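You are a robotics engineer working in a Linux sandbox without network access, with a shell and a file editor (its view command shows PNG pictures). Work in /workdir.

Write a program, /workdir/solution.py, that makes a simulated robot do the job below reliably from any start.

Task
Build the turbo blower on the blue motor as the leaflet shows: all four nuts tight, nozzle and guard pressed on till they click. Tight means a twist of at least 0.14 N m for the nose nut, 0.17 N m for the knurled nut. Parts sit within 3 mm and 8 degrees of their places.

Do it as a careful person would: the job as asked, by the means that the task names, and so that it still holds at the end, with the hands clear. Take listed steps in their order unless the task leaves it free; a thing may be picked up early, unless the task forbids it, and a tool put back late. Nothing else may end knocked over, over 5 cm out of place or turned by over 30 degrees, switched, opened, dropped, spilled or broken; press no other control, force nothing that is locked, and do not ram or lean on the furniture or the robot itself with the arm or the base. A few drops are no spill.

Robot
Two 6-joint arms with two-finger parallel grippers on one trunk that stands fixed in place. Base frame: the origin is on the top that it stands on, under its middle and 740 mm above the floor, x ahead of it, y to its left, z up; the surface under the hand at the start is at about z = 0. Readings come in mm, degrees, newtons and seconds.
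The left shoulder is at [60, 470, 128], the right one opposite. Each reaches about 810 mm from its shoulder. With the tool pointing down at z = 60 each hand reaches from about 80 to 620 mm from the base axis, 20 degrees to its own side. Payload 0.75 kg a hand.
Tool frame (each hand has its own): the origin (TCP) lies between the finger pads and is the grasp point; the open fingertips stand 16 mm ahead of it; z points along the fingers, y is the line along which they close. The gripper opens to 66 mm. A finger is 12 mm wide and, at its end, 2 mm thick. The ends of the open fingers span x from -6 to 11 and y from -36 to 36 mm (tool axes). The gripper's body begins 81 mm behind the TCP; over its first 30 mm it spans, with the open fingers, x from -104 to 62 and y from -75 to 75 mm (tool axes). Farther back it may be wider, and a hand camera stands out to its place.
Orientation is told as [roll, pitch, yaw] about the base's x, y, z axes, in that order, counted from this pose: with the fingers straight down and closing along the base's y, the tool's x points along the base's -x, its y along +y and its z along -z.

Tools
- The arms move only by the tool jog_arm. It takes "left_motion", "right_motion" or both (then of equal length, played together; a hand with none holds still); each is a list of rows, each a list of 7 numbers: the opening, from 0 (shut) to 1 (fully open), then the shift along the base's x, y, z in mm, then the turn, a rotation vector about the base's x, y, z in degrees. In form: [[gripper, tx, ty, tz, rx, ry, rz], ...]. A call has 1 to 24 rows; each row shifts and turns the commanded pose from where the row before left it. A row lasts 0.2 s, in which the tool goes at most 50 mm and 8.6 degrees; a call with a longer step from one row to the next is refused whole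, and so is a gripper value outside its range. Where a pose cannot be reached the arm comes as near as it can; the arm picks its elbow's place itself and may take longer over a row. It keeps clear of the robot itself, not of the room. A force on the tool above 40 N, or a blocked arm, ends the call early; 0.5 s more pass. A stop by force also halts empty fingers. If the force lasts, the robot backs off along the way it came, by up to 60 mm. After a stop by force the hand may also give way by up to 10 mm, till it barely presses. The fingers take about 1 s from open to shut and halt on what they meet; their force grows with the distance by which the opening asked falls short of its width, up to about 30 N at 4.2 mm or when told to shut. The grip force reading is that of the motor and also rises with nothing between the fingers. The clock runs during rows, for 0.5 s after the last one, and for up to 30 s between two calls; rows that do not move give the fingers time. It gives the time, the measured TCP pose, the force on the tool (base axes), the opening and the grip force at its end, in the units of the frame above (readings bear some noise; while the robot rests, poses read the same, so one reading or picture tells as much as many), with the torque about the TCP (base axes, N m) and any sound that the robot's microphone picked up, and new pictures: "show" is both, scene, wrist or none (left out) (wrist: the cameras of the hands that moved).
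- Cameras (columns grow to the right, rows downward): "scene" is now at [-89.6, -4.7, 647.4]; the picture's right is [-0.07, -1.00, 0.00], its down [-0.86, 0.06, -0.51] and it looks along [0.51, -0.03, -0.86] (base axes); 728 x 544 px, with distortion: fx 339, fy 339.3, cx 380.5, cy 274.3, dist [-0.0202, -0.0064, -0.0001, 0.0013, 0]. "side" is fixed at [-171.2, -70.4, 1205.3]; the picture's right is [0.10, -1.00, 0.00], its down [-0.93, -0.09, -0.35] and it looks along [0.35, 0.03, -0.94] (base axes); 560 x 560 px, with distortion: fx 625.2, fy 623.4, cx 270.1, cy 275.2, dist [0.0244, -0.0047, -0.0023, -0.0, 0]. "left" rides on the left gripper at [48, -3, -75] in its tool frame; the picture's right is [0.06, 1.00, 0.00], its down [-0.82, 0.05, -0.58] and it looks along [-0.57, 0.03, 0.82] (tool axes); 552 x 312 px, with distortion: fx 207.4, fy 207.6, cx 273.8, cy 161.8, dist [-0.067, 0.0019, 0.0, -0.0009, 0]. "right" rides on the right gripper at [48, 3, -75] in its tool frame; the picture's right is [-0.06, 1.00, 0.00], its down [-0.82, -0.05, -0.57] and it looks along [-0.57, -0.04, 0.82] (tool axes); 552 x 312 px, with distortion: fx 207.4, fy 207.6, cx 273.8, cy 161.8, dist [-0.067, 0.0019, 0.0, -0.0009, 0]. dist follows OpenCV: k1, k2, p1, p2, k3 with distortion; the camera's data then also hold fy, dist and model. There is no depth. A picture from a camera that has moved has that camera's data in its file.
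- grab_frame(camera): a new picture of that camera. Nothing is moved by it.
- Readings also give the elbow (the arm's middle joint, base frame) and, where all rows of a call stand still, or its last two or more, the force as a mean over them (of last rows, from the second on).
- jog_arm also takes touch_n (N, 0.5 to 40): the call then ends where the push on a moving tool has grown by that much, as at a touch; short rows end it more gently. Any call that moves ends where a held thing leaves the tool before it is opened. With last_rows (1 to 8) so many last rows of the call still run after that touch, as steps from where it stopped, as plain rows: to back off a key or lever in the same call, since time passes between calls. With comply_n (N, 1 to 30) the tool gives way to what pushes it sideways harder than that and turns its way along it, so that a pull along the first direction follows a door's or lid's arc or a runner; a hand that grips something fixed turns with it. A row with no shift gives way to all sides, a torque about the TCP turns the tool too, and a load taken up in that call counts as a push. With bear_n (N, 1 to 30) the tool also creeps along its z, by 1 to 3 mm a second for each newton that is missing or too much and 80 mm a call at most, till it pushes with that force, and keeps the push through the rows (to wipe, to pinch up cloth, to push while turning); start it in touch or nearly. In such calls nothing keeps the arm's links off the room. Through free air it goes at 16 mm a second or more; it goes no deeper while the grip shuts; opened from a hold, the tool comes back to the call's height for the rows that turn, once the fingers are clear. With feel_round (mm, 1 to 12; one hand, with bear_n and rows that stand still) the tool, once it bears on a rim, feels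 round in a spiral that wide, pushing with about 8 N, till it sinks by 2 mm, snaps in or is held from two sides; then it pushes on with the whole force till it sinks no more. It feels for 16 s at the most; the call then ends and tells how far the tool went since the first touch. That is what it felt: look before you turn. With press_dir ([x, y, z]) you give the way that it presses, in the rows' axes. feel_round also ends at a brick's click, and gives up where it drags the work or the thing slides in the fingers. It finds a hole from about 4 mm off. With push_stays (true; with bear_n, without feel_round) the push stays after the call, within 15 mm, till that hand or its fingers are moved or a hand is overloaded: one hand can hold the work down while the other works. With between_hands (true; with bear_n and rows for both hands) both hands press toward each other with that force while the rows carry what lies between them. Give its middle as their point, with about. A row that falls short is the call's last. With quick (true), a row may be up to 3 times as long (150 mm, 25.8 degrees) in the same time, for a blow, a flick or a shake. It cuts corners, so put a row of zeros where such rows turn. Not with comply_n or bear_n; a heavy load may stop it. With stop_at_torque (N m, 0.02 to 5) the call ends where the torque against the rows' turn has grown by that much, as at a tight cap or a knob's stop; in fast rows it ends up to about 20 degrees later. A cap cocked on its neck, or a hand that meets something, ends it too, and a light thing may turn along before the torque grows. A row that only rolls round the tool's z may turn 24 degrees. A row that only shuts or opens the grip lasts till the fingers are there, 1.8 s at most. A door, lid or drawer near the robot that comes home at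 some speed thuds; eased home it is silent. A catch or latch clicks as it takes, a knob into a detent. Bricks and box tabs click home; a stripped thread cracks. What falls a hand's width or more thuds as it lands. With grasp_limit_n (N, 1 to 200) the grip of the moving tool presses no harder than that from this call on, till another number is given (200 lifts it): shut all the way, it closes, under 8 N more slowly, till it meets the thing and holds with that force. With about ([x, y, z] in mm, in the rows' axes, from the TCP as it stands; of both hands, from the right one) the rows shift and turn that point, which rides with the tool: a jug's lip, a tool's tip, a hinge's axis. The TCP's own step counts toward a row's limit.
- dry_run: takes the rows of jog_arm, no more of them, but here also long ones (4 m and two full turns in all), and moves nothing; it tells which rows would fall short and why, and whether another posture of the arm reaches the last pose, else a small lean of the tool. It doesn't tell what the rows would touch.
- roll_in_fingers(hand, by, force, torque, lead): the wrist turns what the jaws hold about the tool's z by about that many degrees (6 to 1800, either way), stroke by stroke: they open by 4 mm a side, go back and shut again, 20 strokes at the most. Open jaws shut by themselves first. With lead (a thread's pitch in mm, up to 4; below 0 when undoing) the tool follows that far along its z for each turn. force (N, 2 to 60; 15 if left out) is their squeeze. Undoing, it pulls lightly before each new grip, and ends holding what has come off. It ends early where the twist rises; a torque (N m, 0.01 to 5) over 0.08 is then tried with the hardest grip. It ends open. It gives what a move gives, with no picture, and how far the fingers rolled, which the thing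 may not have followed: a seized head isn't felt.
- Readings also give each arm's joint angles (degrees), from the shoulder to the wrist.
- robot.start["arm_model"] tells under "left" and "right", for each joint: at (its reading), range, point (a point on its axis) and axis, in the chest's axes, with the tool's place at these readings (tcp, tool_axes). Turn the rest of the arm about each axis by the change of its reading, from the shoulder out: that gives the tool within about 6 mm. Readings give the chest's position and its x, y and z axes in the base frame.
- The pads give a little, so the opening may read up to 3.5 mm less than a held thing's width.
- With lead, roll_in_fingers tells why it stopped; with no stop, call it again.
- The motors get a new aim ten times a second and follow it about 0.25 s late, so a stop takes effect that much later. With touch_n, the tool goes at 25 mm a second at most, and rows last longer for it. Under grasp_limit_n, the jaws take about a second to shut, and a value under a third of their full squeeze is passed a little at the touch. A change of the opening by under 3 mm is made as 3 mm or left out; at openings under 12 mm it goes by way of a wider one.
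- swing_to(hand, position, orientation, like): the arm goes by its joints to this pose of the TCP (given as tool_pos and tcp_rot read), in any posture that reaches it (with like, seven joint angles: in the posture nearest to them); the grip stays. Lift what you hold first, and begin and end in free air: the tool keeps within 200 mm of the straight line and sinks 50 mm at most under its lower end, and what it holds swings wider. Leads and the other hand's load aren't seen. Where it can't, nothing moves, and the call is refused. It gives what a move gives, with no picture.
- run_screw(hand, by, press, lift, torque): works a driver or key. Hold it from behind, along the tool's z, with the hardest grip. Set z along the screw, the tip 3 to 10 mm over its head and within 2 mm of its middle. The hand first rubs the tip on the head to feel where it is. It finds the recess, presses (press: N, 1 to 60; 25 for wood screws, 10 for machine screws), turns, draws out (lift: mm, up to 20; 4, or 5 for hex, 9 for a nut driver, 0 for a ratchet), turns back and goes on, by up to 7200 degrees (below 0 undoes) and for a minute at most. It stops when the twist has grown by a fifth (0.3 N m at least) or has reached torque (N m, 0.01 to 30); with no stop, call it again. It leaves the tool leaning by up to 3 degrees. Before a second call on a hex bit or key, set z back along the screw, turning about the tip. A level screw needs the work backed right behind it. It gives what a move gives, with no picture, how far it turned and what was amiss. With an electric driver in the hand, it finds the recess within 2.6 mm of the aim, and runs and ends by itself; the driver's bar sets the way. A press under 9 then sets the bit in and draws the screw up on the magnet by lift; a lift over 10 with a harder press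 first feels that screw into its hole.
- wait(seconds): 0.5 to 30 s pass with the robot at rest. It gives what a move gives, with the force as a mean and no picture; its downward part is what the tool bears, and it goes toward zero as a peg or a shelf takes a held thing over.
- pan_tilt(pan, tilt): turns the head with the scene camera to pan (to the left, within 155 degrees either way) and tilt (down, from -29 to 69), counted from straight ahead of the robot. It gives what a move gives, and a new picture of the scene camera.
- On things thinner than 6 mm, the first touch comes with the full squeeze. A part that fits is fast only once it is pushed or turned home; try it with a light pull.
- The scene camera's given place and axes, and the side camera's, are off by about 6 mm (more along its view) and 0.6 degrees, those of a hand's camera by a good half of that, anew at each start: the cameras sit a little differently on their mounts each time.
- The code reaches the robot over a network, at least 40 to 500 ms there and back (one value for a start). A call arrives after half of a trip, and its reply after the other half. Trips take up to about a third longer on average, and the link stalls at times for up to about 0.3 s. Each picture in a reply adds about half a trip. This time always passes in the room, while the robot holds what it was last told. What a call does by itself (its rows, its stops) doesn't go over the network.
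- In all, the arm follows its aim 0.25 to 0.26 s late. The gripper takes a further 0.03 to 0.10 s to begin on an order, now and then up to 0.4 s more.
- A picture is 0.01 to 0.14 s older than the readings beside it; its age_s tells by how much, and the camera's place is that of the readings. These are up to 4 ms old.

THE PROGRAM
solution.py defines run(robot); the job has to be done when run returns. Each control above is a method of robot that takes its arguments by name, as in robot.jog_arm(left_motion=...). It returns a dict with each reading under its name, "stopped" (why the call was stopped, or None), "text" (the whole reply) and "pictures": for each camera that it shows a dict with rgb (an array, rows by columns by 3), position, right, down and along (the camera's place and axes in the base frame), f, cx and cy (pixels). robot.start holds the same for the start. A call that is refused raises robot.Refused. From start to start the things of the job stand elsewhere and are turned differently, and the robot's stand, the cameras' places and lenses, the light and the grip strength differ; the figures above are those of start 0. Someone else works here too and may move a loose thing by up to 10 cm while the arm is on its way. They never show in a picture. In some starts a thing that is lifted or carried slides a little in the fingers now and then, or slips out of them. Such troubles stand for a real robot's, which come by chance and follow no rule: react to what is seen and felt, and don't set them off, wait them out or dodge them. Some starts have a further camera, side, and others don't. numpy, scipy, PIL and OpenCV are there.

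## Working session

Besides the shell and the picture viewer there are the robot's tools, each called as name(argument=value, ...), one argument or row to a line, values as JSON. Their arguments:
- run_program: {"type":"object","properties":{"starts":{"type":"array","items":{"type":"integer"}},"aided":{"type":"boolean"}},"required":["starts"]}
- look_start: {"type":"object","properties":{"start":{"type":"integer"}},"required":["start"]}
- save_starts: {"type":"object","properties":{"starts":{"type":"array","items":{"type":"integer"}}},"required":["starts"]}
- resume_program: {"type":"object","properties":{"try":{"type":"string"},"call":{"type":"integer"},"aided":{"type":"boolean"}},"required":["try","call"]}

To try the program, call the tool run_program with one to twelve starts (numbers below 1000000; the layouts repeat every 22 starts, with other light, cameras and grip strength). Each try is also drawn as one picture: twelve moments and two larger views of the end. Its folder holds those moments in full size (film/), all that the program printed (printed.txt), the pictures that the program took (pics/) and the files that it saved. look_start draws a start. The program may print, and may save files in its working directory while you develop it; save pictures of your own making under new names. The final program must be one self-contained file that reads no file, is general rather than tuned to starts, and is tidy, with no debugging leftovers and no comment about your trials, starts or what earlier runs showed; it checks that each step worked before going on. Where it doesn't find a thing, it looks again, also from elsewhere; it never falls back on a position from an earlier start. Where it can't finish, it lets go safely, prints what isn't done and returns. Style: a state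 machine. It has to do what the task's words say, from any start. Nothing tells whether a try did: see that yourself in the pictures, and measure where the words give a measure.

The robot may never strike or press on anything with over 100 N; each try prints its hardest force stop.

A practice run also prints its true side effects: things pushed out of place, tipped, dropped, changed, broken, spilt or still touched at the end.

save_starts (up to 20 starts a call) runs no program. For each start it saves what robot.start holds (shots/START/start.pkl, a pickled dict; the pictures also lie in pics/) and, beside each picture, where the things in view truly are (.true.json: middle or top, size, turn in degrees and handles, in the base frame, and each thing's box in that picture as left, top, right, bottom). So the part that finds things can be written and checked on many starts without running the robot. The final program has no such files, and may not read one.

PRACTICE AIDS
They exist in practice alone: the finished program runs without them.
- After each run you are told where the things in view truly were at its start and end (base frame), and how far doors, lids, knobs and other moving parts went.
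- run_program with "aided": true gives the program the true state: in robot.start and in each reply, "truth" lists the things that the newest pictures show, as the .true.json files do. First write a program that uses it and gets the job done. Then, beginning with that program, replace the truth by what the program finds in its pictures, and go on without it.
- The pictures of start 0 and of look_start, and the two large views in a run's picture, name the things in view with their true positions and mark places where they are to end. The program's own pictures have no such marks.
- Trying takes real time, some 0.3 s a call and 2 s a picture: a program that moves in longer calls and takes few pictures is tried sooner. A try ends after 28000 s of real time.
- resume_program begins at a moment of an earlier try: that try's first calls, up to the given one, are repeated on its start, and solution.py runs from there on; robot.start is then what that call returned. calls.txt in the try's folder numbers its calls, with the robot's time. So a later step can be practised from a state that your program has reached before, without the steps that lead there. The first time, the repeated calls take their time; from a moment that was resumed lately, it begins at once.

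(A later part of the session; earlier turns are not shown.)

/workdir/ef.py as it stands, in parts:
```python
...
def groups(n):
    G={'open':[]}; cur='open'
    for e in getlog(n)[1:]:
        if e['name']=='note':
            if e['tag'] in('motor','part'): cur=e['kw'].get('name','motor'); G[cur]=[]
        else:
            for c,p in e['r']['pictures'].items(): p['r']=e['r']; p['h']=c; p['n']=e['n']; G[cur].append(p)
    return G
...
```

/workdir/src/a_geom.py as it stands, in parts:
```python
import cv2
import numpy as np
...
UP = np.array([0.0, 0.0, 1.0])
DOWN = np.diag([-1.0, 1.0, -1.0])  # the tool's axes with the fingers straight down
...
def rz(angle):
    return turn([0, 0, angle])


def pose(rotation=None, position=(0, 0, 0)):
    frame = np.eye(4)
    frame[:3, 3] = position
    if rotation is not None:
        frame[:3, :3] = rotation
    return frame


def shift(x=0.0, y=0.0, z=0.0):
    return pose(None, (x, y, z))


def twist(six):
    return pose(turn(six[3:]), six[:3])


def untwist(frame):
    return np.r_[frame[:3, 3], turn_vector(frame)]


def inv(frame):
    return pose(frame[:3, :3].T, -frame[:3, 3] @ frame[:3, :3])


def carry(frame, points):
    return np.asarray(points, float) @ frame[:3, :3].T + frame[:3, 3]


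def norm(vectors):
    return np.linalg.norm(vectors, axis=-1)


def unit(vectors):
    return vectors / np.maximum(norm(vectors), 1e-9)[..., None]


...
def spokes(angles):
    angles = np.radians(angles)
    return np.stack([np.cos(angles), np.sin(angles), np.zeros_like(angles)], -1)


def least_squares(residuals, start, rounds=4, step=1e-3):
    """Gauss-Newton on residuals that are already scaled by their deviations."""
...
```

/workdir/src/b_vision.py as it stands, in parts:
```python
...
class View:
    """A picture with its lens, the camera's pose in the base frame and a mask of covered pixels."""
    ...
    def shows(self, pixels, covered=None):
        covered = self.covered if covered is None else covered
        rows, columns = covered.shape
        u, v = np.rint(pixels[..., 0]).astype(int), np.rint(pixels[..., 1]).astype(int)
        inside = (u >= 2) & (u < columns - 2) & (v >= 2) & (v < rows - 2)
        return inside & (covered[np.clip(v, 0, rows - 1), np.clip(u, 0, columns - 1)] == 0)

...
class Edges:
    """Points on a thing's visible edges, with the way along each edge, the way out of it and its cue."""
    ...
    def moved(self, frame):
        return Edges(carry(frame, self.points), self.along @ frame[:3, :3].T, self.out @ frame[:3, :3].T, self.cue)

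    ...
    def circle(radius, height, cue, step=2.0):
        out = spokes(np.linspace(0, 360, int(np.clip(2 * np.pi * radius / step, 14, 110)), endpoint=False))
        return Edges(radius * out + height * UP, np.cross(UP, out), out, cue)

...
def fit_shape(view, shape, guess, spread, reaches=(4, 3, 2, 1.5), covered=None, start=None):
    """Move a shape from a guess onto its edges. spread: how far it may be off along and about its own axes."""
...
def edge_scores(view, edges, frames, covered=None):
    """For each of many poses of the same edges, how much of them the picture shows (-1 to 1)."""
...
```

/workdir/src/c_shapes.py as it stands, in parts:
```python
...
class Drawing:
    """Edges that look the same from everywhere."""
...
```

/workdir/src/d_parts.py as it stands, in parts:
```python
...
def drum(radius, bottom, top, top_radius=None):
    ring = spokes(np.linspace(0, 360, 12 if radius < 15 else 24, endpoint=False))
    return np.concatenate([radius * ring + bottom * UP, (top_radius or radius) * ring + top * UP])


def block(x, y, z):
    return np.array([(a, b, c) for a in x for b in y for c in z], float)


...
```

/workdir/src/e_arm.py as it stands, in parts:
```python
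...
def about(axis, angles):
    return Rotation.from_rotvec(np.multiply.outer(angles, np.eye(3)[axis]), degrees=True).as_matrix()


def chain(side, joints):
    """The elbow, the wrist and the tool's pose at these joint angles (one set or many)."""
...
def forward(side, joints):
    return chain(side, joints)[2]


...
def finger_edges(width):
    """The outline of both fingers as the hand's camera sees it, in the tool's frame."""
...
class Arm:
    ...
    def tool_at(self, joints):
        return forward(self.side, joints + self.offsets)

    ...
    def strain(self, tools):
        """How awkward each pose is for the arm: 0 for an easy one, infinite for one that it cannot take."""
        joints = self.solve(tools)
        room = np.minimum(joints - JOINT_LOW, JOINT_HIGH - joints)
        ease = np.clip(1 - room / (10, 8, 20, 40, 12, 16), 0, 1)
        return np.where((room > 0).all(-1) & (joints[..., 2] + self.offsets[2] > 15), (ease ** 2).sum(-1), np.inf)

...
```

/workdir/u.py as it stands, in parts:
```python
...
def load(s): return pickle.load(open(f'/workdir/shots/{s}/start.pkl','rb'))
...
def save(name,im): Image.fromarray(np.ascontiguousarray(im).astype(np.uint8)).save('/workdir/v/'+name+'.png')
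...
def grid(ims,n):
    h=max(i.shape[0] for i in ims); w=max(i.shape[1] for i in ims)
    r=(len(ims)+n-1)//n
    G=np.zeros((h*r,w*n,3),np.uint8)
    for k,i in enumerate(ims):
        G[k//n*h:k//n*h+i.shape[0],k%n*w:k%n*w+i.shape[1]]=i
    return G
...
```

```bash
cd /workdir && ls -la v | head -40; ls runs/005_start0/pics | wc -l; ls runs/006_start0/pics | wc -l; ls runs/004_start0/pics | wc -l; cat shots/0/pics/000_scene.true.json | head -c 2500; cat runs/008_start0/calls.txt | head -20; sed -n 1,60p ef.py
```

```text
total 16424
drwxr-xr-x 2 agent agent    4096 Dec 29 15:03 .
drwxr-xr-x 8 agent agent    4096 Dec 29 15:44 ..
-rw-r--r-- 1 agent agent 1510568 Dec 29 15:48 a.png
-rw-r--r-- 1 agent agent 2504484 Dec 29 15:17 b.png
-rw-r--r-- 1 agent agent 3393758 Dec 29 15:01 g0.png
-rw-r--r-- 1 agent agent 3165811 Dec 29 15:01 g12.png
-rw-r--r-- 1 agent agent 3007155 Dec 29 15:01 g18.png
-rw-r--r-- 1 agent agent 3217482 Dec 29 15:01 g6.png
44
154
30
{"time_s": 0.0, "things": [{"name": "foil bearing", "centre": [425.0, 78.0, 11.0], "size": [26.0, 26.0, 22.0], "yaw": -8.0, "tilt": 0, "foot_top_z": [0.0, 22.0], "box": [325, 224, 336, 238]}, {"name": "thrust collar", "centre": [321.0, 387.0, 8.0], "size": [36.0, 36.0, 16.0], "yaw": 58.0, "tilt": 0, "foot_top_z": [0.0, 16.0], "box": [184, 270, 202, 284]}, {"name": "small impeller", "centre": [230.0, 233.0, 23.0], "size": [72.0, 72.0, 45.0], "yaw": 158.0, "tilt": 0, "foot_top_z": [0.0, 45.0], "handles": [[230.0, 233.0, 39.0]], "box": [237, 294, 274, 327]}, {"name": "spacer sleeve", "centre": [196.0, -67.0, 8.0], "size": [16.0, 16.0, 15.0], "yaw": -18.0, "tilt": 0, "foot_top_z": [0.0, 15.0], "box": [396, 311, 404, 321]}, {"name": "diffuser vane", "centre": [303.0, 62.0, 12.0], "size": [30.0, 9.0, 24.0], "yaw": 120.0, "tilt":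 0, "foot_top_z": [0.0, 24.0], "box": [330, 268, 344, 281]}, {"name": "diffuser vane", "centre": [298.0, 180.0, 12.0], "size": [30.0, 9.0, 24.0], "yaw": 89.0, "tilt": 0, "foot_top_z": [0.0, 24.0], "box": [275, 275, 292, 283]}, {"name": "diffuser vane", "centre": [221.0, 117.0, 12.0], "size": [30.0, 9.0, 24.0], "yaw": 32.0, "tilt": 0, "foot_top_z": [0.0, 24.0], "box": [305, 301, 315, 317]}, {"name": "diffuser vane", "centre": [358.0, 457.0, 12.0], "size": [30.0, 9.0, 24.0], "yaw": 52.0, "tilt": 0, "foot_top_z": [0.0, 24.0], "box": [156, 256, 172, 269]}, {"name": "diffuser vane", "centre": [317.0, 266.0, 12.0], "size": [30.0, 9.0, 24.0], "yaw": 115.0, "tilt": 0, "foot_top_z": [0.0, 24.0], "box": [237, 268, 253, 280]}, {"name": "diffuser vane", "centre": [288.0, 119.0, 12.0], "size": [30.0, 9.0, 24.0], "yaw": 63.0, "tilt": 0, "foot_top_z": [0.0, 24.0], "box": [303, 275, 318, 287]}, {"name": "diffuser vane", "centre": [429.0, 279.0, 12.0], "size": [30.0, 9.0, 24.0], "yaw": -137.0, "tilt": 0, "foot_top_z": [0.0, 24.0], "box": [241, 228, 252, 240]}, {"name": "scroll casing", "centre": [380.0, -275.0, 35.0], "size": [157.0, 160.0, 70.0], "yaw": 177.0, "tilt": 0, "foot_top_z": [0.0, 70.0], "handles": [[388.0, -279.0, 55.0]], "box": [448, 208, 514, 269]}, {"name": "nose nut", "centre": [131.0, 197.0, 10.0], "size": [20.0, 20.0, 26.0], "yaw": -84.0, "tilt": 90, "foot_top_z": [0.0, 20.0], "box": [260, 349, 275, 360]}, {"name": "knurled nut", "centre": [223.0, -298.0, 9.0], "size": [24.0, 24.0, 18.0], "yaw": -41.0, "tilt": 0, "foot_top_z": [0.0, 18.0], "box": [501, 291, 514, 304]}, {"name": "knurled nut", "centre": [262.0, -202.0, 9.0], "size": [24.01 2.1 s swing_to
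2 4.3 s swing_to
3 9.9 s jog_arm
4 10.9 s jog_arm
5 13.0 s jog_arm
6 15.0 s jog_arm
7 16.8 s jog_arm
8 18.9 s jog_arm
9 21.5 s jog_arm
10 23.6 s jog_arm
11 25.6 s jog_arm
12 27.8 s jog_arm
13 29.8 s jog_arm
14 31.6 s jog_arm
15 33.4 s jog_arm
16 35.3 s jog_arm
17 37.8 s jog_arm
18 40.0 s jog_arm
19 42.4 s jog_arm
20 44.6 s jog_arm
from u import *; from kin import *
from scipy.optimize import least_squares
from scipy import ndimage as ndi
np.set_printoptions(precision=2,suppress=True,linewidth=200)
def camT(p):
    R=cam_R(p); U,_,V=np.linalg.svd(R); return pose(U@V,p['position'])
def cproj(p,Y):
    x=Y[...,0]/Y[...,2]; y=Y[...,1]/Y[...,2]; r=x*x+y*y; k1,k2,p1,p2,k3=p['dist']; d=1+r*(k1+r*(k2+r*k3))
    return np.stack([p['cx']+p['f']*(x*d+2*p1*x*y+p2*(r+2*x*x)),p['cy']+p['fy']*(y*d+p1*(r+2*y*y)+2*p2*x*y)],-1)
def tp(T,X): return np.asarray(X,float)@T[:3,:3].T+T[:3,3]
inv=np.linalg.inv
def wproj(p,C,X): return cproj(p,tp(inv(C),X))
def rays(p,C,uv):
    n=cv2.undistortPoints(np.array(uv,float).reshape(-1,1,2),cam_K(p),np.array(p['dist'],float))[:,0]
    d=np.c_[n,np.ones(len(n))]@C[:3,:3].T; return d/np.linalg.norm(d,axis=1)[:,None]
def wback(p,C,uv,z):
    d=rays(p,C,uv); return C[:3,3]+d*((z-C[2,3])/d[:,2])[:,None]
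def dT(x): return pose(fromvec(x[3:6]),x[:3])
def samp(im,uv):
    uv=uv.astype(np.float32); return cv2.remap(im,uv[...,0],uv[...,1],cv2.INTER_CUBIC,borderMode=cv2.BORDER_REPLICATE)
def rect(p,C,z,c,half,res):
    a=np.arange(half,-half,-res); X,Y=np.meshgrid(c[0]+a,c[1]+a,indexing='ij')
    return samp(rgb(p),wproj(p,C,np.stack([X,Y,np.full(X.shape,z)],-1)))
def draw(im,uv,k,col=(255,0,0),r=1):
    for a in np.reshape(uv,(-1,2)):
        if np.all(np.abs(a)<5000): cv2.circle(im,(int(((a[0]+.5)*k-.5)*8),int(((a[1]+.5)*k-.5)*8)),int(r*8),col,-1,cv2.LINE_AA,3)
def search(ch,uv,n,R):
    t=np.arange(-R-1,R+1.01,.25); pr=samp(ch,uv[:,None]+n[:,None]*t[None,:,None])
    g=pr[:,8:]-pr[:,:-8]; t=t[4:-4]; i=np.clip(g.argmax(1),1,len(t)-2); k=np.arange(len(i))
    a,b,c=g[k,i-1],g[k,i],g[k,i+1]; o=np.clip(.5*(a-c)/np.minimum(a-2*b+c,-1e-6),-1,1)
    return t[i]+.25*o,np.where((i>1)&(i<len(t)-2),b,0)
def tri(obs):
    A=np.zeros((3,3)); b=np.zeros(3)
    for o,d in obs: M=np.eye(3)-np.outer(d,d); A+=M; b+=M@o
    return np.linalg.solve(A,b)
def gn(res,x,scale=.4,iters=4,eps=1e-3):
    x=np.array(x,float)
    for _ in range(iters):
        r=res(x); J=np.array([(res(x+eps*e)-r)/eps for e in np.eye(len(x))]).T
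        w=1/(1+(r/scale)**2); x=x-np.linalg.solve(J.T@(J*w[:,None])+1e-4*np.eye(len(x)),J.T@(w*r))
    return x,res(x)
def groups(n):
    G={'open':[]}; cur='open'
    for e in getlog(n)[1:]:
        if e['name']=='note':
            if e['tag'] in('motor','part'): cur=e['kw'].get('name','motor'); G[cur]=[]
        else:
            for c,p in e['r']['pictures'].items(): p['r']=e['r']; p['h']=c; p['n']=e['n']; G[cur].append(p)
    return G
def readT(p): return pose(rpy(p['r'][p['h']+'_tcp_rot']),p['r'][p['h']+'_tool_pos'])
def plot(series,name='a',W=700,H=260,n=3):
    ims=[]
    for title,Ys in series:
        im=np.full((H,W,3),255,np.uint8); Ys=[np.asarray(y,float) for y in Ys]; lo=min(np.nanmin(y) for y in Ys); hi=max(np.nanmax(y) for y in Ys)+1e-6
        st=10**np.floor(np.log10((hi-lo)/2)); st*=2 if (hi-lo)/st>12 else 1
        f=lambda v:int(H-10-(v-lo)/(hi-lo)*(H-30))
        for v in np.arange(np.ceil(lo/st)*st,hi,st): cv2.line(im,(0,f(v)),(W,f(v)),(220,220,220)); cv2.putText(im,'%g'%round(v,3),(0,f(v)),0,.35,(0,0,0))
        for y,c in zip(Ys,[(255,0,0),(0,160,0),(0,0,255),(255,150,150),(120,220,120),(150,150,255),(0,0,0)]):
            pts=np.array([[30+i*(W-40)/max(1,len(y)-1),f(v)] for i,v in enumerate(y)],np.int32); cv2.polylines(im,[pts],False,c,1,cv2.LINE_AA)
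            for p in pts: cv2.circle(im,tuple(map(int,p)),2,c,-1)
```

```bash
cd /workdir && cat > t.py <<'E'
from dv import *
G=groups(6)
print({k:len(v) for k,v in G.items()})
ims=[]
for k,v in G.items():
    if len(v)>2:
        p=v[len(v)//2]; ims.append(rgb(p))
save('a',grid(ims[:12],3))
E
python t.py
```

```text
{'open': 7, 'motor': 6, 'nut': 6, 'casing': 9, 'guard': 5, 'nozzle': 5, 'sleeve': 9, 'collar': 6, 'vane': 9, 'impeller': 5, 'nose': 5, 'bearing': 1}
```

View /workdir/v/a.png

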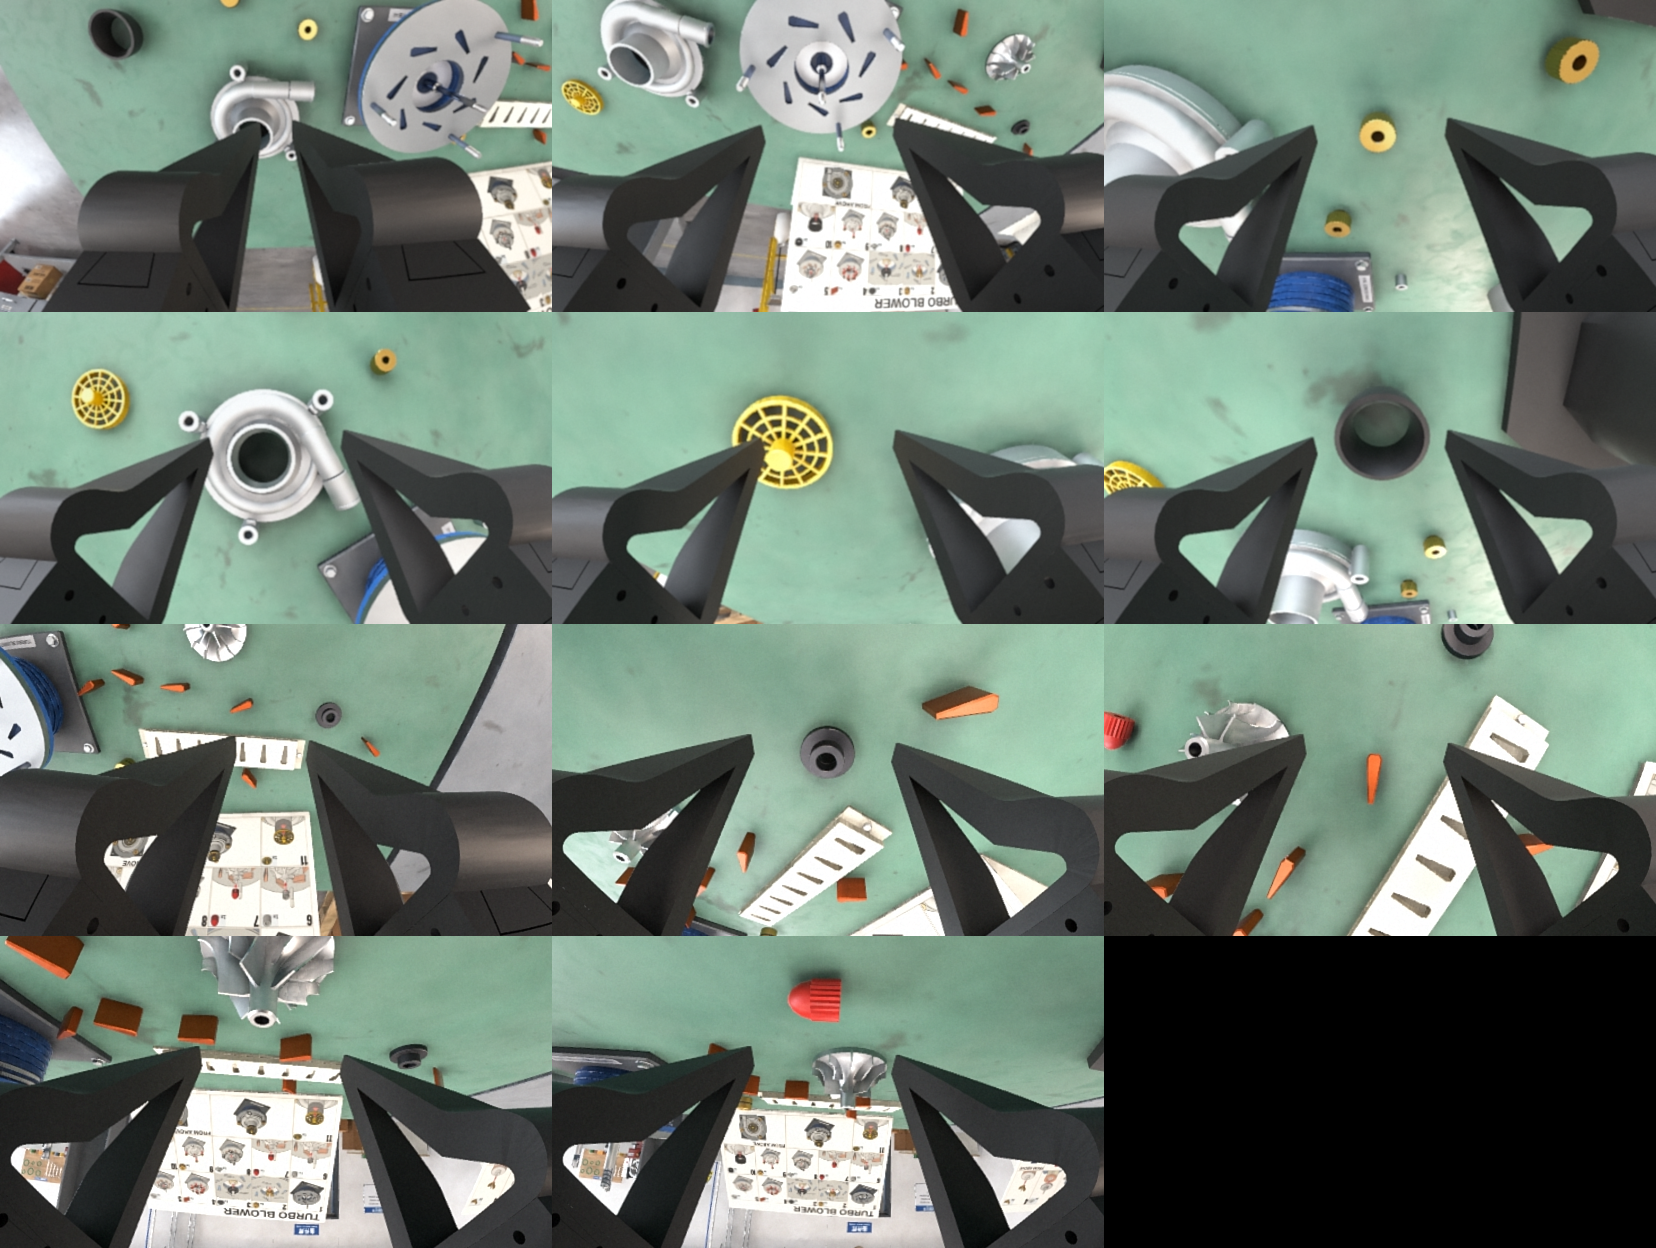

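```bash
cd /workdir && cat > src/f_room.py <<'E'
# ---------------------------------------------------------------- the room and the ways through it

def solid(points):
    """The upright cylinder or box round these points: x, y, the way of a side, half sides, radius, bottom, top."""
    flat = points[:, :2].astype(np.float32)
    middle, sides, angle = cv2.minAreaRect(flat)
    centre, radius = cv2.minEnclosingCircle(flat)
    heights = points[:, 2].min(), points[:, 2].max()
    if np.pi * radius ** 2 < sides[0] * sides[1]:
        return [*centre, 1, 0, 0, 0, radius, *heights]
    return [*middle, *spokes(angle)[:2], sides[0] / 2, sides[1] / 2, 0, *heights]


def distances(solids, points):
    """From each point to each solid; negative inside."""
    x, y, cos, sin, half_x, half_y, radius, bottom, top = solids.T.astype(np.float32)
    points = points.astype(np.float32)[..., None]
    dx, dy = points[..., 0, :] - x, points[..., 1, :] - y
    a, b = np.abs(dx * cos + dy * sin) - half_x, np.abs(dy * cos - dx * sin) - half_y
    flat = np.hypot(np.maximum(a, 0), np.maximum(b, 0)) + np.minimum(np.maximum(a, b), 0) - radius
    rise = np.maximum(bottom - points[..., 2, :], points[..., 2, :] - top)
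    return np.hypot(np.maximum(flat, 0), np.maximum(rise, 0)) + np.minimum(np.maximum(flat, rise), 0)


def hand_balls(opening):
    """Balls (x, y, z, radius) that fill the hand, in the tool's frame."""
    finger = [((0, 3.5, 7), 1.2, 14.5, 1.6), ((-2, 3, 8), 3.3, 8, 2.7), ((-3.5, 7), 5.8, 0, 4.4), ((-6, 7), 8.5, -10, 6.3),
              ((-11, 7), 12, -22, 8.5), ((-16, 9), 15.5, -36, 10), ((-19, 0, 17), 17, -50, 11.5), ((-12, 8), 17, -64, 12)]
    balls = [(x, side * (opening / 2 + y), z, radius) for xs, y, z, radius in finger for x in xs for side in (-1, 1)]
    balls += [(x, y, -87, 17) for x in (-13, 13) for y in (-62, -41, -20, 0, 20, 41, 62)]
    balls += [(48, 0, -79, 12), (33, 0, -82, 6), (-88, -10, -110, 25), (-88, 10, -110, 25), (-50, 0, -118, 14),
              (0, 0, -120, 35), (0, 0, -160, 38), (0, 0, -200, 38)]
    return np.array(balls, float)


def load_balls(kind, hold):
    """Points all over a held part, as balls without a radius."""
    points = np.concatenate([np.concatenate([hull, hull[::2] - (hull[::2] - hull.mean(0)) * (0.55, 0.55, 0)])
                             for hull in kind.hulls])
    return np.c_[carry(hold, points), np.zeros(len(points))]


def placed(frames, balls):
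    return np.einsum("...ij,nj->...ni", frames[..., :3, :3], balls[:, :3]) + frames[..., None, :3, 3]


def gaps(solids, frames, balls, floor=0.0):
    """For each pose of these balls, the least room that they have toward the solids and the floor."""
    centres = placed(frames, balls)
    gap = (centres[..., 2] - balls[:, 3]).min(-1) - floor
    if centres.size and len(solids):
        low, high = centres.reshape(-1, 3).min(0), centres.reshape(-1, 3).max(0)
        near = solids[distances(solids, (low + high) / 2) < norm(high - low) / 2 + 50]
        if len(near):
            gap = np.minimum(gap, (distances(near, centres).min(-1) - balls[:, 3]).min(-1))
    return gap


ROBOT_HULLS = [drum(56, 0, 30)] + [drum(34, z, z + 100) - (0.2 * z + 10, 0, 0) for z in range(0, 700, 100)] + [
    hull + (*shoulder[:2], 0) for shoulder in SHOULDERS.values()
    for hull in (drum(110, 0, 22), drum(68, 0, 170), block((-200, 0), (-62, 62), (0, 80)))]
MOTOR_HULLS = [drum(PLATE_RADIUS + 0.5, -13, 0), drum(64, -PLATE_HEIGHT, -13),
               block((-86, 86), (-86, 86), (-PLATE_HEIGHT, 12 - PLATE_HEIGHT))]
SPIKE_HULLS = [drum(4, 0, SHAFT_TOP)] + [carry(stud, drum(4.5, 0, STUD_TOP)) for stud in STUDS]


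class Room:
    """What is known to stand on the bench."""

    def __init__(self):
        self.motor = None
        self.furniture = []
        self.loose, self.built = [], []

    def motor_hulls(self):
        return [carry(self.motor, hull) for hull in MOTOR_HULLS + SPIKE_HULLS]

    def solids(self, without=None):
        hulls = ROBOT_HULLS + self.furniture + self.motor_hulls()
        hulls += [hull for thing in self.loose + self.built if thing is not without for hull in thing.hulls]
        return np.array([solid(hull) for hull in hulls])


class Blocked(Exception):
    """There is no way to do what was planned."""


def raised(arm, joints, level):
    """The same posture with the tool at this level or above, drawn in if the arm would be stretched."""
    tool = arm.tool_at(joints)
    if tool[2, 3] >= level:
        return joints
    tool = shift(z=level - tool[2, 3]) @ tool
    wrist = tool[:3, 3] - HAND * tool[:3, 2] - SHOULDERS[arm.side]
    excess = norm(wrist[:2]) - np.sqrt(max(595 ** 2 - wrist[2] ** 2, 1))
    return np.clip(arm.solve(shift(*-max(excess, 0) * unit(wrist[:2])) @ tool), JOINT_LOW, JOINT_HIGH)


def spaced(arm, corners, pace):
    """Joint angles along straight lines through the corners, one set to a row, starting and ending gently."""
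    fine = np.concatenate([np.linspace(a, b, 24) for a, b in zip(corners, corners[1:])])
    tools = arm.tool_at(fine)
    turns = np.degrees(Rotation.from_matrix(tools[1:, :3, :3] @ np.swapaxes(tools[:-1, :3, :3], 1, 2)).magnitude())
    steps = np.maximum(norm(np.diff(tools[:, :3, 3], axis=0)), np.maximum(5.4 * turns, 4 * np.abs(np.diff(fine, axis=0)).max(1)))
    way = np.r_[0, np.cumsum(steps + 1e-6)]
    marks = [0.0]
    while marks[-1] < way[-1]:
        marks.append(marks[-1] + min(pace, 14 + 0.8 * marks[-1], 8 + 0.4 * (way[-1] - marks[-1])))
    return np.stack([np.interp(np.array(marks) * way[-1] / marks[-1], way, angles) for angles in fine.T], 1)


def route(arm, solids, goal, balls, margin=22.0):
    """The lowest way to these joint angles that keeps the margin, or near its ends as much of it as there is."""
    start = arm.goal - arm.trim
    best, most = None, -np.inf
    for level in (0, 70, 110, 150, 190, 230, 270, 320):
        corners = [start, raised(arm, start, level), raised(arm, goal, level), goal]
        path = spaced(arm, corners, 12)
        elbow, wrist, tools = chain(arm.side, path + arm.offsets)
        forearm = elbow + (wrist - elbow) * np.linspace(0.1, 0.9, 5)[:, None, None]
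        gap = np.minimum(gaps(solids, tools, balls), distances(solids, forearm).min((0, 2)) - 36)
        from_ends = [norm(tools[:, :3, 3] - tools[end, :3, 3]) for end in (0, -1)]
        needed = np.minimum(margin, np.minimum(gap[0] + 0.1 * from_ends[0], gap[-1] + 0.1 * from_ends[1]) - 3)
        spare = (gap - needed).min()
        if spare > most and (spare >= 0 or gap.min() > min(gap[0], gap[-1], 6) - 2):
            best, most = corners, spare
        if spare >= 0:
            break
    if best is None:
        raise Blocked("no clear way for the %s arm" % arm.side)
    return spaced(arm, best, 40)[1:]
E
cat > src/g_cal.py <<'E'
# ---------------------------------------------------------------- finding the motor, and the arms' errors by it

def grid_of(half, step):
    marks = np.arange(-(half // step), half // step + 1) * step
    return np.stack([*np.meshgrid(marks, marks), np.zeros((len(marks),) * 2)], -1).reshape(-1, 3)


def shifted(frame, offsets):
    frames = np.repeat(frame[None], len(offsets), 0)
    frames[:, :3, 3] += offsets
    return frames


def find_plate(view, guess, half, depths=(0,)):
    """The motor's slotted plate within so many mm of a guess: first its rim, then its slots, then both together."""
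    frames = shifted(guess, np.concatenate([grid_of(half, 3) + depth * UP for depth in depths]))
    scores = edge_scores(view, Edges.circle(PLATE_RADIUS, 0, GREY, 14), frames)
    best = Fit(guess)
    for _ in range(4):
        rim = frames[scores.argmax()]
        scores[norm(frames[:, :3, 3] - rim[:3, 3]) < 9] = -1
        turned = np.concatenate([shifted(rim @ pose(rz(yaw)), grid_of(6, 2)) for yaw in range(-24, 25, 2)])
        start = turned[edge_scores(view, SLOT_EDGES[::3], turned).argmax()]
        fit = fit_shape(view, PLATE, start, PLATE_SPREAD, (6, 6, 5, 4, 3, 2, 1.5, 1.5))
        best = max(best, fit, key=lambda f: f.share)
        if best.share > 0.85:
            break
    return best


PLATE_SPREAD = np.array([8, 8, 12, 4, 4, 4])
MOUNT_SPREAD = np.array([3, 3, 3, 0.4, 0.4, 0.4])
ARM_SPREAD = np.r_[np.full(6, 2.0), MOUNT_SPREAD]


def weighting(information, spread, floor):
    """The matrix that scales a pose's error by how well a fit has told it."""
    covariance = np.linalg.inv(information + 0.01 * np.eye(6)) * np.outer(spread, spread) + np.diag(np.square(floor))
    return np.linalg.cholesky(np.linalg.inv(covariance)).T


class Calibration:
    """The joints' zero errors, the cameras' seats and the motor's place, from views of the plate and the fingers."""

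    def __init__(self, arms, room):
        self.arms, self.room = arms, room
        self.first_guess = untwist(room.motor)[[0, 1, 5]]
        self.unknowns = np.zeros(27)  # per arm six joints and six for the camera, then the motor's x, y and yaw
        self.plates, self.fingers = [], []

    def unpack(self, unknowns, arm):
        own = unknowns[12 * self.arms.index(arm):][:12] * ARM_SPREAD
        x, y, yaw = self.first_guess + unknowns[24:] * (8, 8, 2)
        return own[:6], arm.nominal_mount @ twist(own[6:]), pose(rz(yaw), (x, y, PLATE_HEIGHT))

    def plate_errors(self, unknowns, arm, joints, seen):
        offsets, mount, motor = self.unpack(unknowns, arm)
        errors = inv(motor) @ forward(arm.side, joints + offsets) @ mount @ seen
        return np.c_[errors[:, :3, 3], Rotation.from_matrix(errors[:, :3, :3]).as_rotvec(degrees=True)]

    def residuals(self, unknowns):
        parts = [unknowns]
        for arm in self.arms:
            own = [entry[1:] for entry in self.plates if entry[0] is arm]
            if own:
                joints, seen, weights = map(np.array, zip(*own))
                parts.append(np.einsum("nij,nj->ni", weights, self.plate_errors(unknowns, arm, joints, seen)).ravel())
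        for arm, seat, weight in self.fingers:
            parts.append(weight @ untwist(inv(self.unpack(unknowns, arm)[1]) @ seat))
        return np.concatenate(parts)

    def solve(self):
        self.unknowns = least_squares(self.residuals, self.unknowns, 3)
        for arm in self.arms:
            arm.offsets, arm.mount, self.room.motor = self.unpack(self.unknowns, arm)

    def add_plate(self, arm, view):
        known = sum(entry[0] is arm for entry in self.plates)
        fit = find_plate(view, self.room.motor, *((18,) if known > 2 else (66, (-24, -12, 0, 12, 24))))
        if fit.share < 0.7 or fit.count < 90:
            return False
        weight = weighting(fit.information, PLATE_SPREAD, (0.15, 0.15, 0.15, 0.06, 0.06, 0.04))
        self.plates.append((arm, view.joints, inv(view.pose) @ fit.pose, weight))
        self.solve()
        return True

    def add_fingers(self, arm, views):
        """In the mean of several pictures only the fingers are sharp, and they show where the camera sits."""
        view = copy.copy(views[0])
        view.colour, view.pose = np.mean([v.colour for v in views], 0), np.eye(4)
        fingers = Drawing(finger_edges(arm.width).moved(inv(arm.mount)))
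        fit = fit_shape(view, fingers, np.eye(4), MOUNT_SPREAD, (8, 7, 6, 5, 4, 3, 2, 1.5), covered=0 * view.covered)
        if fit.share > 0.6:
            weight = weighting(fit.information, MOUNT_SPREAD, (0.12, 0.12, 0.12, 0.01, 0.01, 0.01))
            self.fingers.append((arm, arm.mount @ inv(fit.pose), weight))
            self.solve()

    def viewpoints(self, arm, count):
        """Postures that see the whole plate and tell the most, the first of them from well above it."""
        random = np.random.default_rng(0)
        size = 6000
        yaw, pitch, roll = random.uniform((-150, -50, -35), (150, 65, 35), (size, 3)).T
        tools = np.tile(np.eye(4), (size, 1, 1))
        tools[:, :3, :3] = about(2, yaw) @ about(1, pitch) @ about(0, roll) @ DOWN
        sight = np.c_[random.uniform((-0.7, -0.45), (0.7, -0.2), (size, 2)), np.ones(size)]
        distance = random.uniform(170, 380, size)
        spot = carry(arm.mount, unit(sight) * distance[:, None])
        tools[:, :3, 3] = self.room.motor[:3, 3] - np.einsum("nij,nj->ni", tools[:, :3, :3], spot)
        cameras = tools @ arm.mount
        steep = unit(cameras[:, :3, 3] - self.room.motor[:3, 3])[:, 2]
        keep = (arm.strain(tools) < 0.5) & (steep > 0.7) & (tools[:, 1, 3] * np.sign(SHOULDERS[arm.side][1]) > -150)
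        keep[keep] = gaps(self.room.solids(), tools[keep], hand_balls(FULL_OPENING)) > 45
        lens = arm.view(self.room.start)
        seen = np.linalg.inv(cameras[keep]) @ self.room.motor
        whole = lens.shows(lens.lens(placed(seen, PLATE.fixed.points[::5]))).mean(1) > 0.72
        joints, seen = arm.solve(tools[keep][whole]), seen[whole]
        distance, steep, height = distance[keep][whole], steep[keep][whole], tools[keep][whole][:, 2, 3]
        slopes = np.stack([self.plate_errors(self.unknowns + 1e-3 * e, arm, joints, seen) for e in np.eye(27)], -1) / 1e-3
        slopes /= np.outer(0.5 + (distance / 250) ** 2 / 2, (0.2, 0.2, 0.3, 0.12, 0.12, 0.06))[..., None]
        chosen, information = [], np.eye(27)
        for turn_number in range(count):
            gain = np.linalg.slogdet(information + np.swapaxes(slopes, 1, 2) @ slopes)[1]
            gain[chosen] = 0
            chosen.append((gain if turn_number else steep + np.minimum(height, 290) / 300).argmax())
            information = information + slopes[chosen[-1]].T @ slopes[chosen[-1]]
        tour = chosen[:1]
        while len(tour) < count:
            tour.append(min(set(chosen) - set(tour), key=lambda i: norm(joints[i] - joints[tour[-1]])))
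        return arm.tool_at(joints[tour])
E
sed -i 's/^import cv2$/import copy\nimport enum\n\nimport cv2/' src/a_geom.py
cat > t.py <<'E'
from dv import *
import time
class R: pass
for s in (0,4):
    r=R(); r.start=load(s); room=Room(); room.start=r.start
    v=View(r.start['pictures']['scene']); t=time.time(); f=find_plate(v,shift(310,0,PLATE_HEIGHT),170); print(untwist(f.pose),f.share,time.time()-t)
    room.motor=pose(None,(*f.pose[:2,3],PLATE_HEIGHT)); room.furniture=[block((490,650),(-50,600),(0,290))]
    arms=[Arm(r,'left'),Arm(r,'right')]; c=Calibration(arms,room)
    for a in arms:
        t=time.time(); T=c.viewpoints(a,10); print(time.time()-t)
        for x in T:
            q=a.solve(x); t=time.time(); p=route(a,room.solids(),q,hand_balls(66),35); a.goal=q
            print(x[:3,3],q,len(p),round(time.time()-t,2))
        t=time.time(); print(c.add_plate(a,a.view(r.start)),time.time()-t,a.offsets)
E
python t.py
```

```text
[316.58 -45.77  78.51  -0.07   0.43  -0.19] 0.9447674418604651 0.4533567428588867
0.0809335708618164
[335.65 -17.4  349.39] [ 65.35  26.02  36.18 -13.75  84.47 135.9 ] 14 0.0
[334.07 -84.39 230.82] [65.04 33.54 46.15 -4.5  67.76 85.83] 10 0.0
[296.31  48.99 213.62] [ 49.28  32.29  50.87  29.88 106.22 106.81] 14 0.01
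[286.82   3.19 226.26] [ 77.28  30.79  53.09 -36.52  94.38  30.12] 18 0.0
[208.24 -44.91 174.1 ] [ 91.51  47.64  43.57 -56.67 104.2  -70.5 ] 18 0.0
[231.01 -82.51 155.91] [  82.07   42.65   42.98  -27.86   86.87 -135.04] 12 0.0
[338.01   4.08 183.76] [ 60.48  14.35  86.73  -5.14  43.62 -58.53] 20 0.01
[285.42  15.56 201.11] [ 50.24  17.91  79.61  38.57  70.53 -35.54] 14 0.01
[267.22  66.05 171.05] [ 44.09   2.85 122.69  90.01  46.95  78.27] 26 0.01
[232.19  47.27 176.13] [  78.55   -2.98  120.13  -63.59   28.31 -121.75] 53 0.02
True 0.2944979667663574 [-1.4  -0.36  0.43  0.88  2.04  0.38]
0.12989306449890137
[302.6  -68.66 363.7 ] [ 54.78  19.74  37.59   9.96 105.48 151.57] 16 0.0
[276.5   -8.78 197.14] [ 70.33  37.54  40.78 -14.68 106.19  94.64] 13 0.0
[ 423.01 -109.89  158.52] [ 32.3   21.83  80.46  36.39  68.74 102.38] 17 0.01
[228.21 -86.16 152.65] [ 59.6   -8.2  126.67  41.08  22.01 145.32] 12 0.01
[ 275.92 -100.26  184.46] [ 68.53  -1.12 105.19 -23.97  53.99  32.95] 26 0.0
[209.07 -49.35 176.44] [ 92.14   8.82 107.6  -65.18  65.31 -82.05] 25 0.0
[ 315.28 -194.7   191.15] [  57.94  -21.32  136.27  -61.67   23.55 -128.3 ] 8 0.0
[363.78 -68.71 203.99] [  43.2    11.86   86.27   29.4    59.61 -110.7 ] 20 0.01
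[ 323.74 -101.16  188.21] [ 40.87  13.08  86.6   33.22  76.48 -70.88] 9 0.0
[212.32   6.43 176.75] [ 89.08  42.94  49.16 -49.97 108.95 -52.08] 20 0.01
True 0.30229806900024414 [ 1.28 -0.28 -0.13 -0.3  -0.41 -0.74]
[320.76   2.    97.01   0.53  -0.11  -0.13] 0.9098837209302325 0.35256028175354004
0.09916186332702637
[339.76  30.5  349.55] [ 62.03  13.65  55.66 -12.16  76.87 134.53] 14 0.0
[338.29 -36.51 231.04] [62.11 22.53 64.28 -2.97 60.46 83.11] 10 0.0
[300.16  96.26 213.73] [ 45.22  23.99  64.52  28.54 103.52 100.45] 14 0.01
[269.47  -0.03 188.19] [ 74.13  37.51  44.09 -22.   102.87  41.9 ] 17 0.01
[289.54  63.43 201.22] [ 45.56  11.56  88.82  39.71  71.23 -41.24] 14 0.0
[342.3   52.19 183.48] [ 56.42   7.16  96.78  -1.83  40.51 -64.17] 14 0.01
[202.17 -17.14 154.34] [ 90.88  15.5  103.32 -71.89  52.03 -78.65] 20 0.01
[309.76 139.55 189.26] [  68.84   -8.38  122.08  -58.41   41.9  -116.39] 8 0.01
[236.18  -5.2  191.68] [  84.39   37.15   51.25  -41.36  102.39 -123.53] 10 0.0
[271.62 113.51 171.4 ] [ 36.77  -1.75 128.41  86.77  52.83  76.61] 49 0.04
True 0.29960012435913086 [ 0.36  0.16  0.08  0.15 -0.12 -1.07]
0.10197806358337402
[355.21 -12.88 321.22] [ 62.64  27.9   35.97 -15.12  91.91 131.27] 16 0.0
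[296.92  42.66 229.81] [ 76.09  30.84  52.32 -32.79  80.81 120.5 ] 7 0.0
[245.6   -3.29 210.94] [ 81.25  33.73  50.57 -35.14 102.01  32.29] 16 0.0
[238.71 -55.37 158.37] [ 79.39  22.98  76.87 -29.84  89.37 -61.29] 16 0.0
[276.75 -86.38 203.74] [ 46.34  10.42  87.5   33.5   78.55 -56.16] 13 0.0
[368.25 -20.62 203.87] [  47.24   19.28   75.43   26.89   60.73 -104.76] 10 0.0
[235.31 -39.38 154.66] [  78.54    2.16  114.42  -51.05   33.75 -117.  ] 19 0.01
[ 320.35 -146.17  191.55] [  62.61  -12.53  128.36  -65.34   26.94 -122.02] 6 0.0
[328.41 -71.37 198.81] [ 36.72  20.95  81.98  53.38  82.84 100.67] 49 0.03
[232.99 -38.05 152.6 ] [ 63.17  -0.3  117.66  34.69  20.94 153.98] 12 0.01
True 0.37339138984680176 [-0.82  0.02 -1.22  2.83  0.36 -1.2 ]
```

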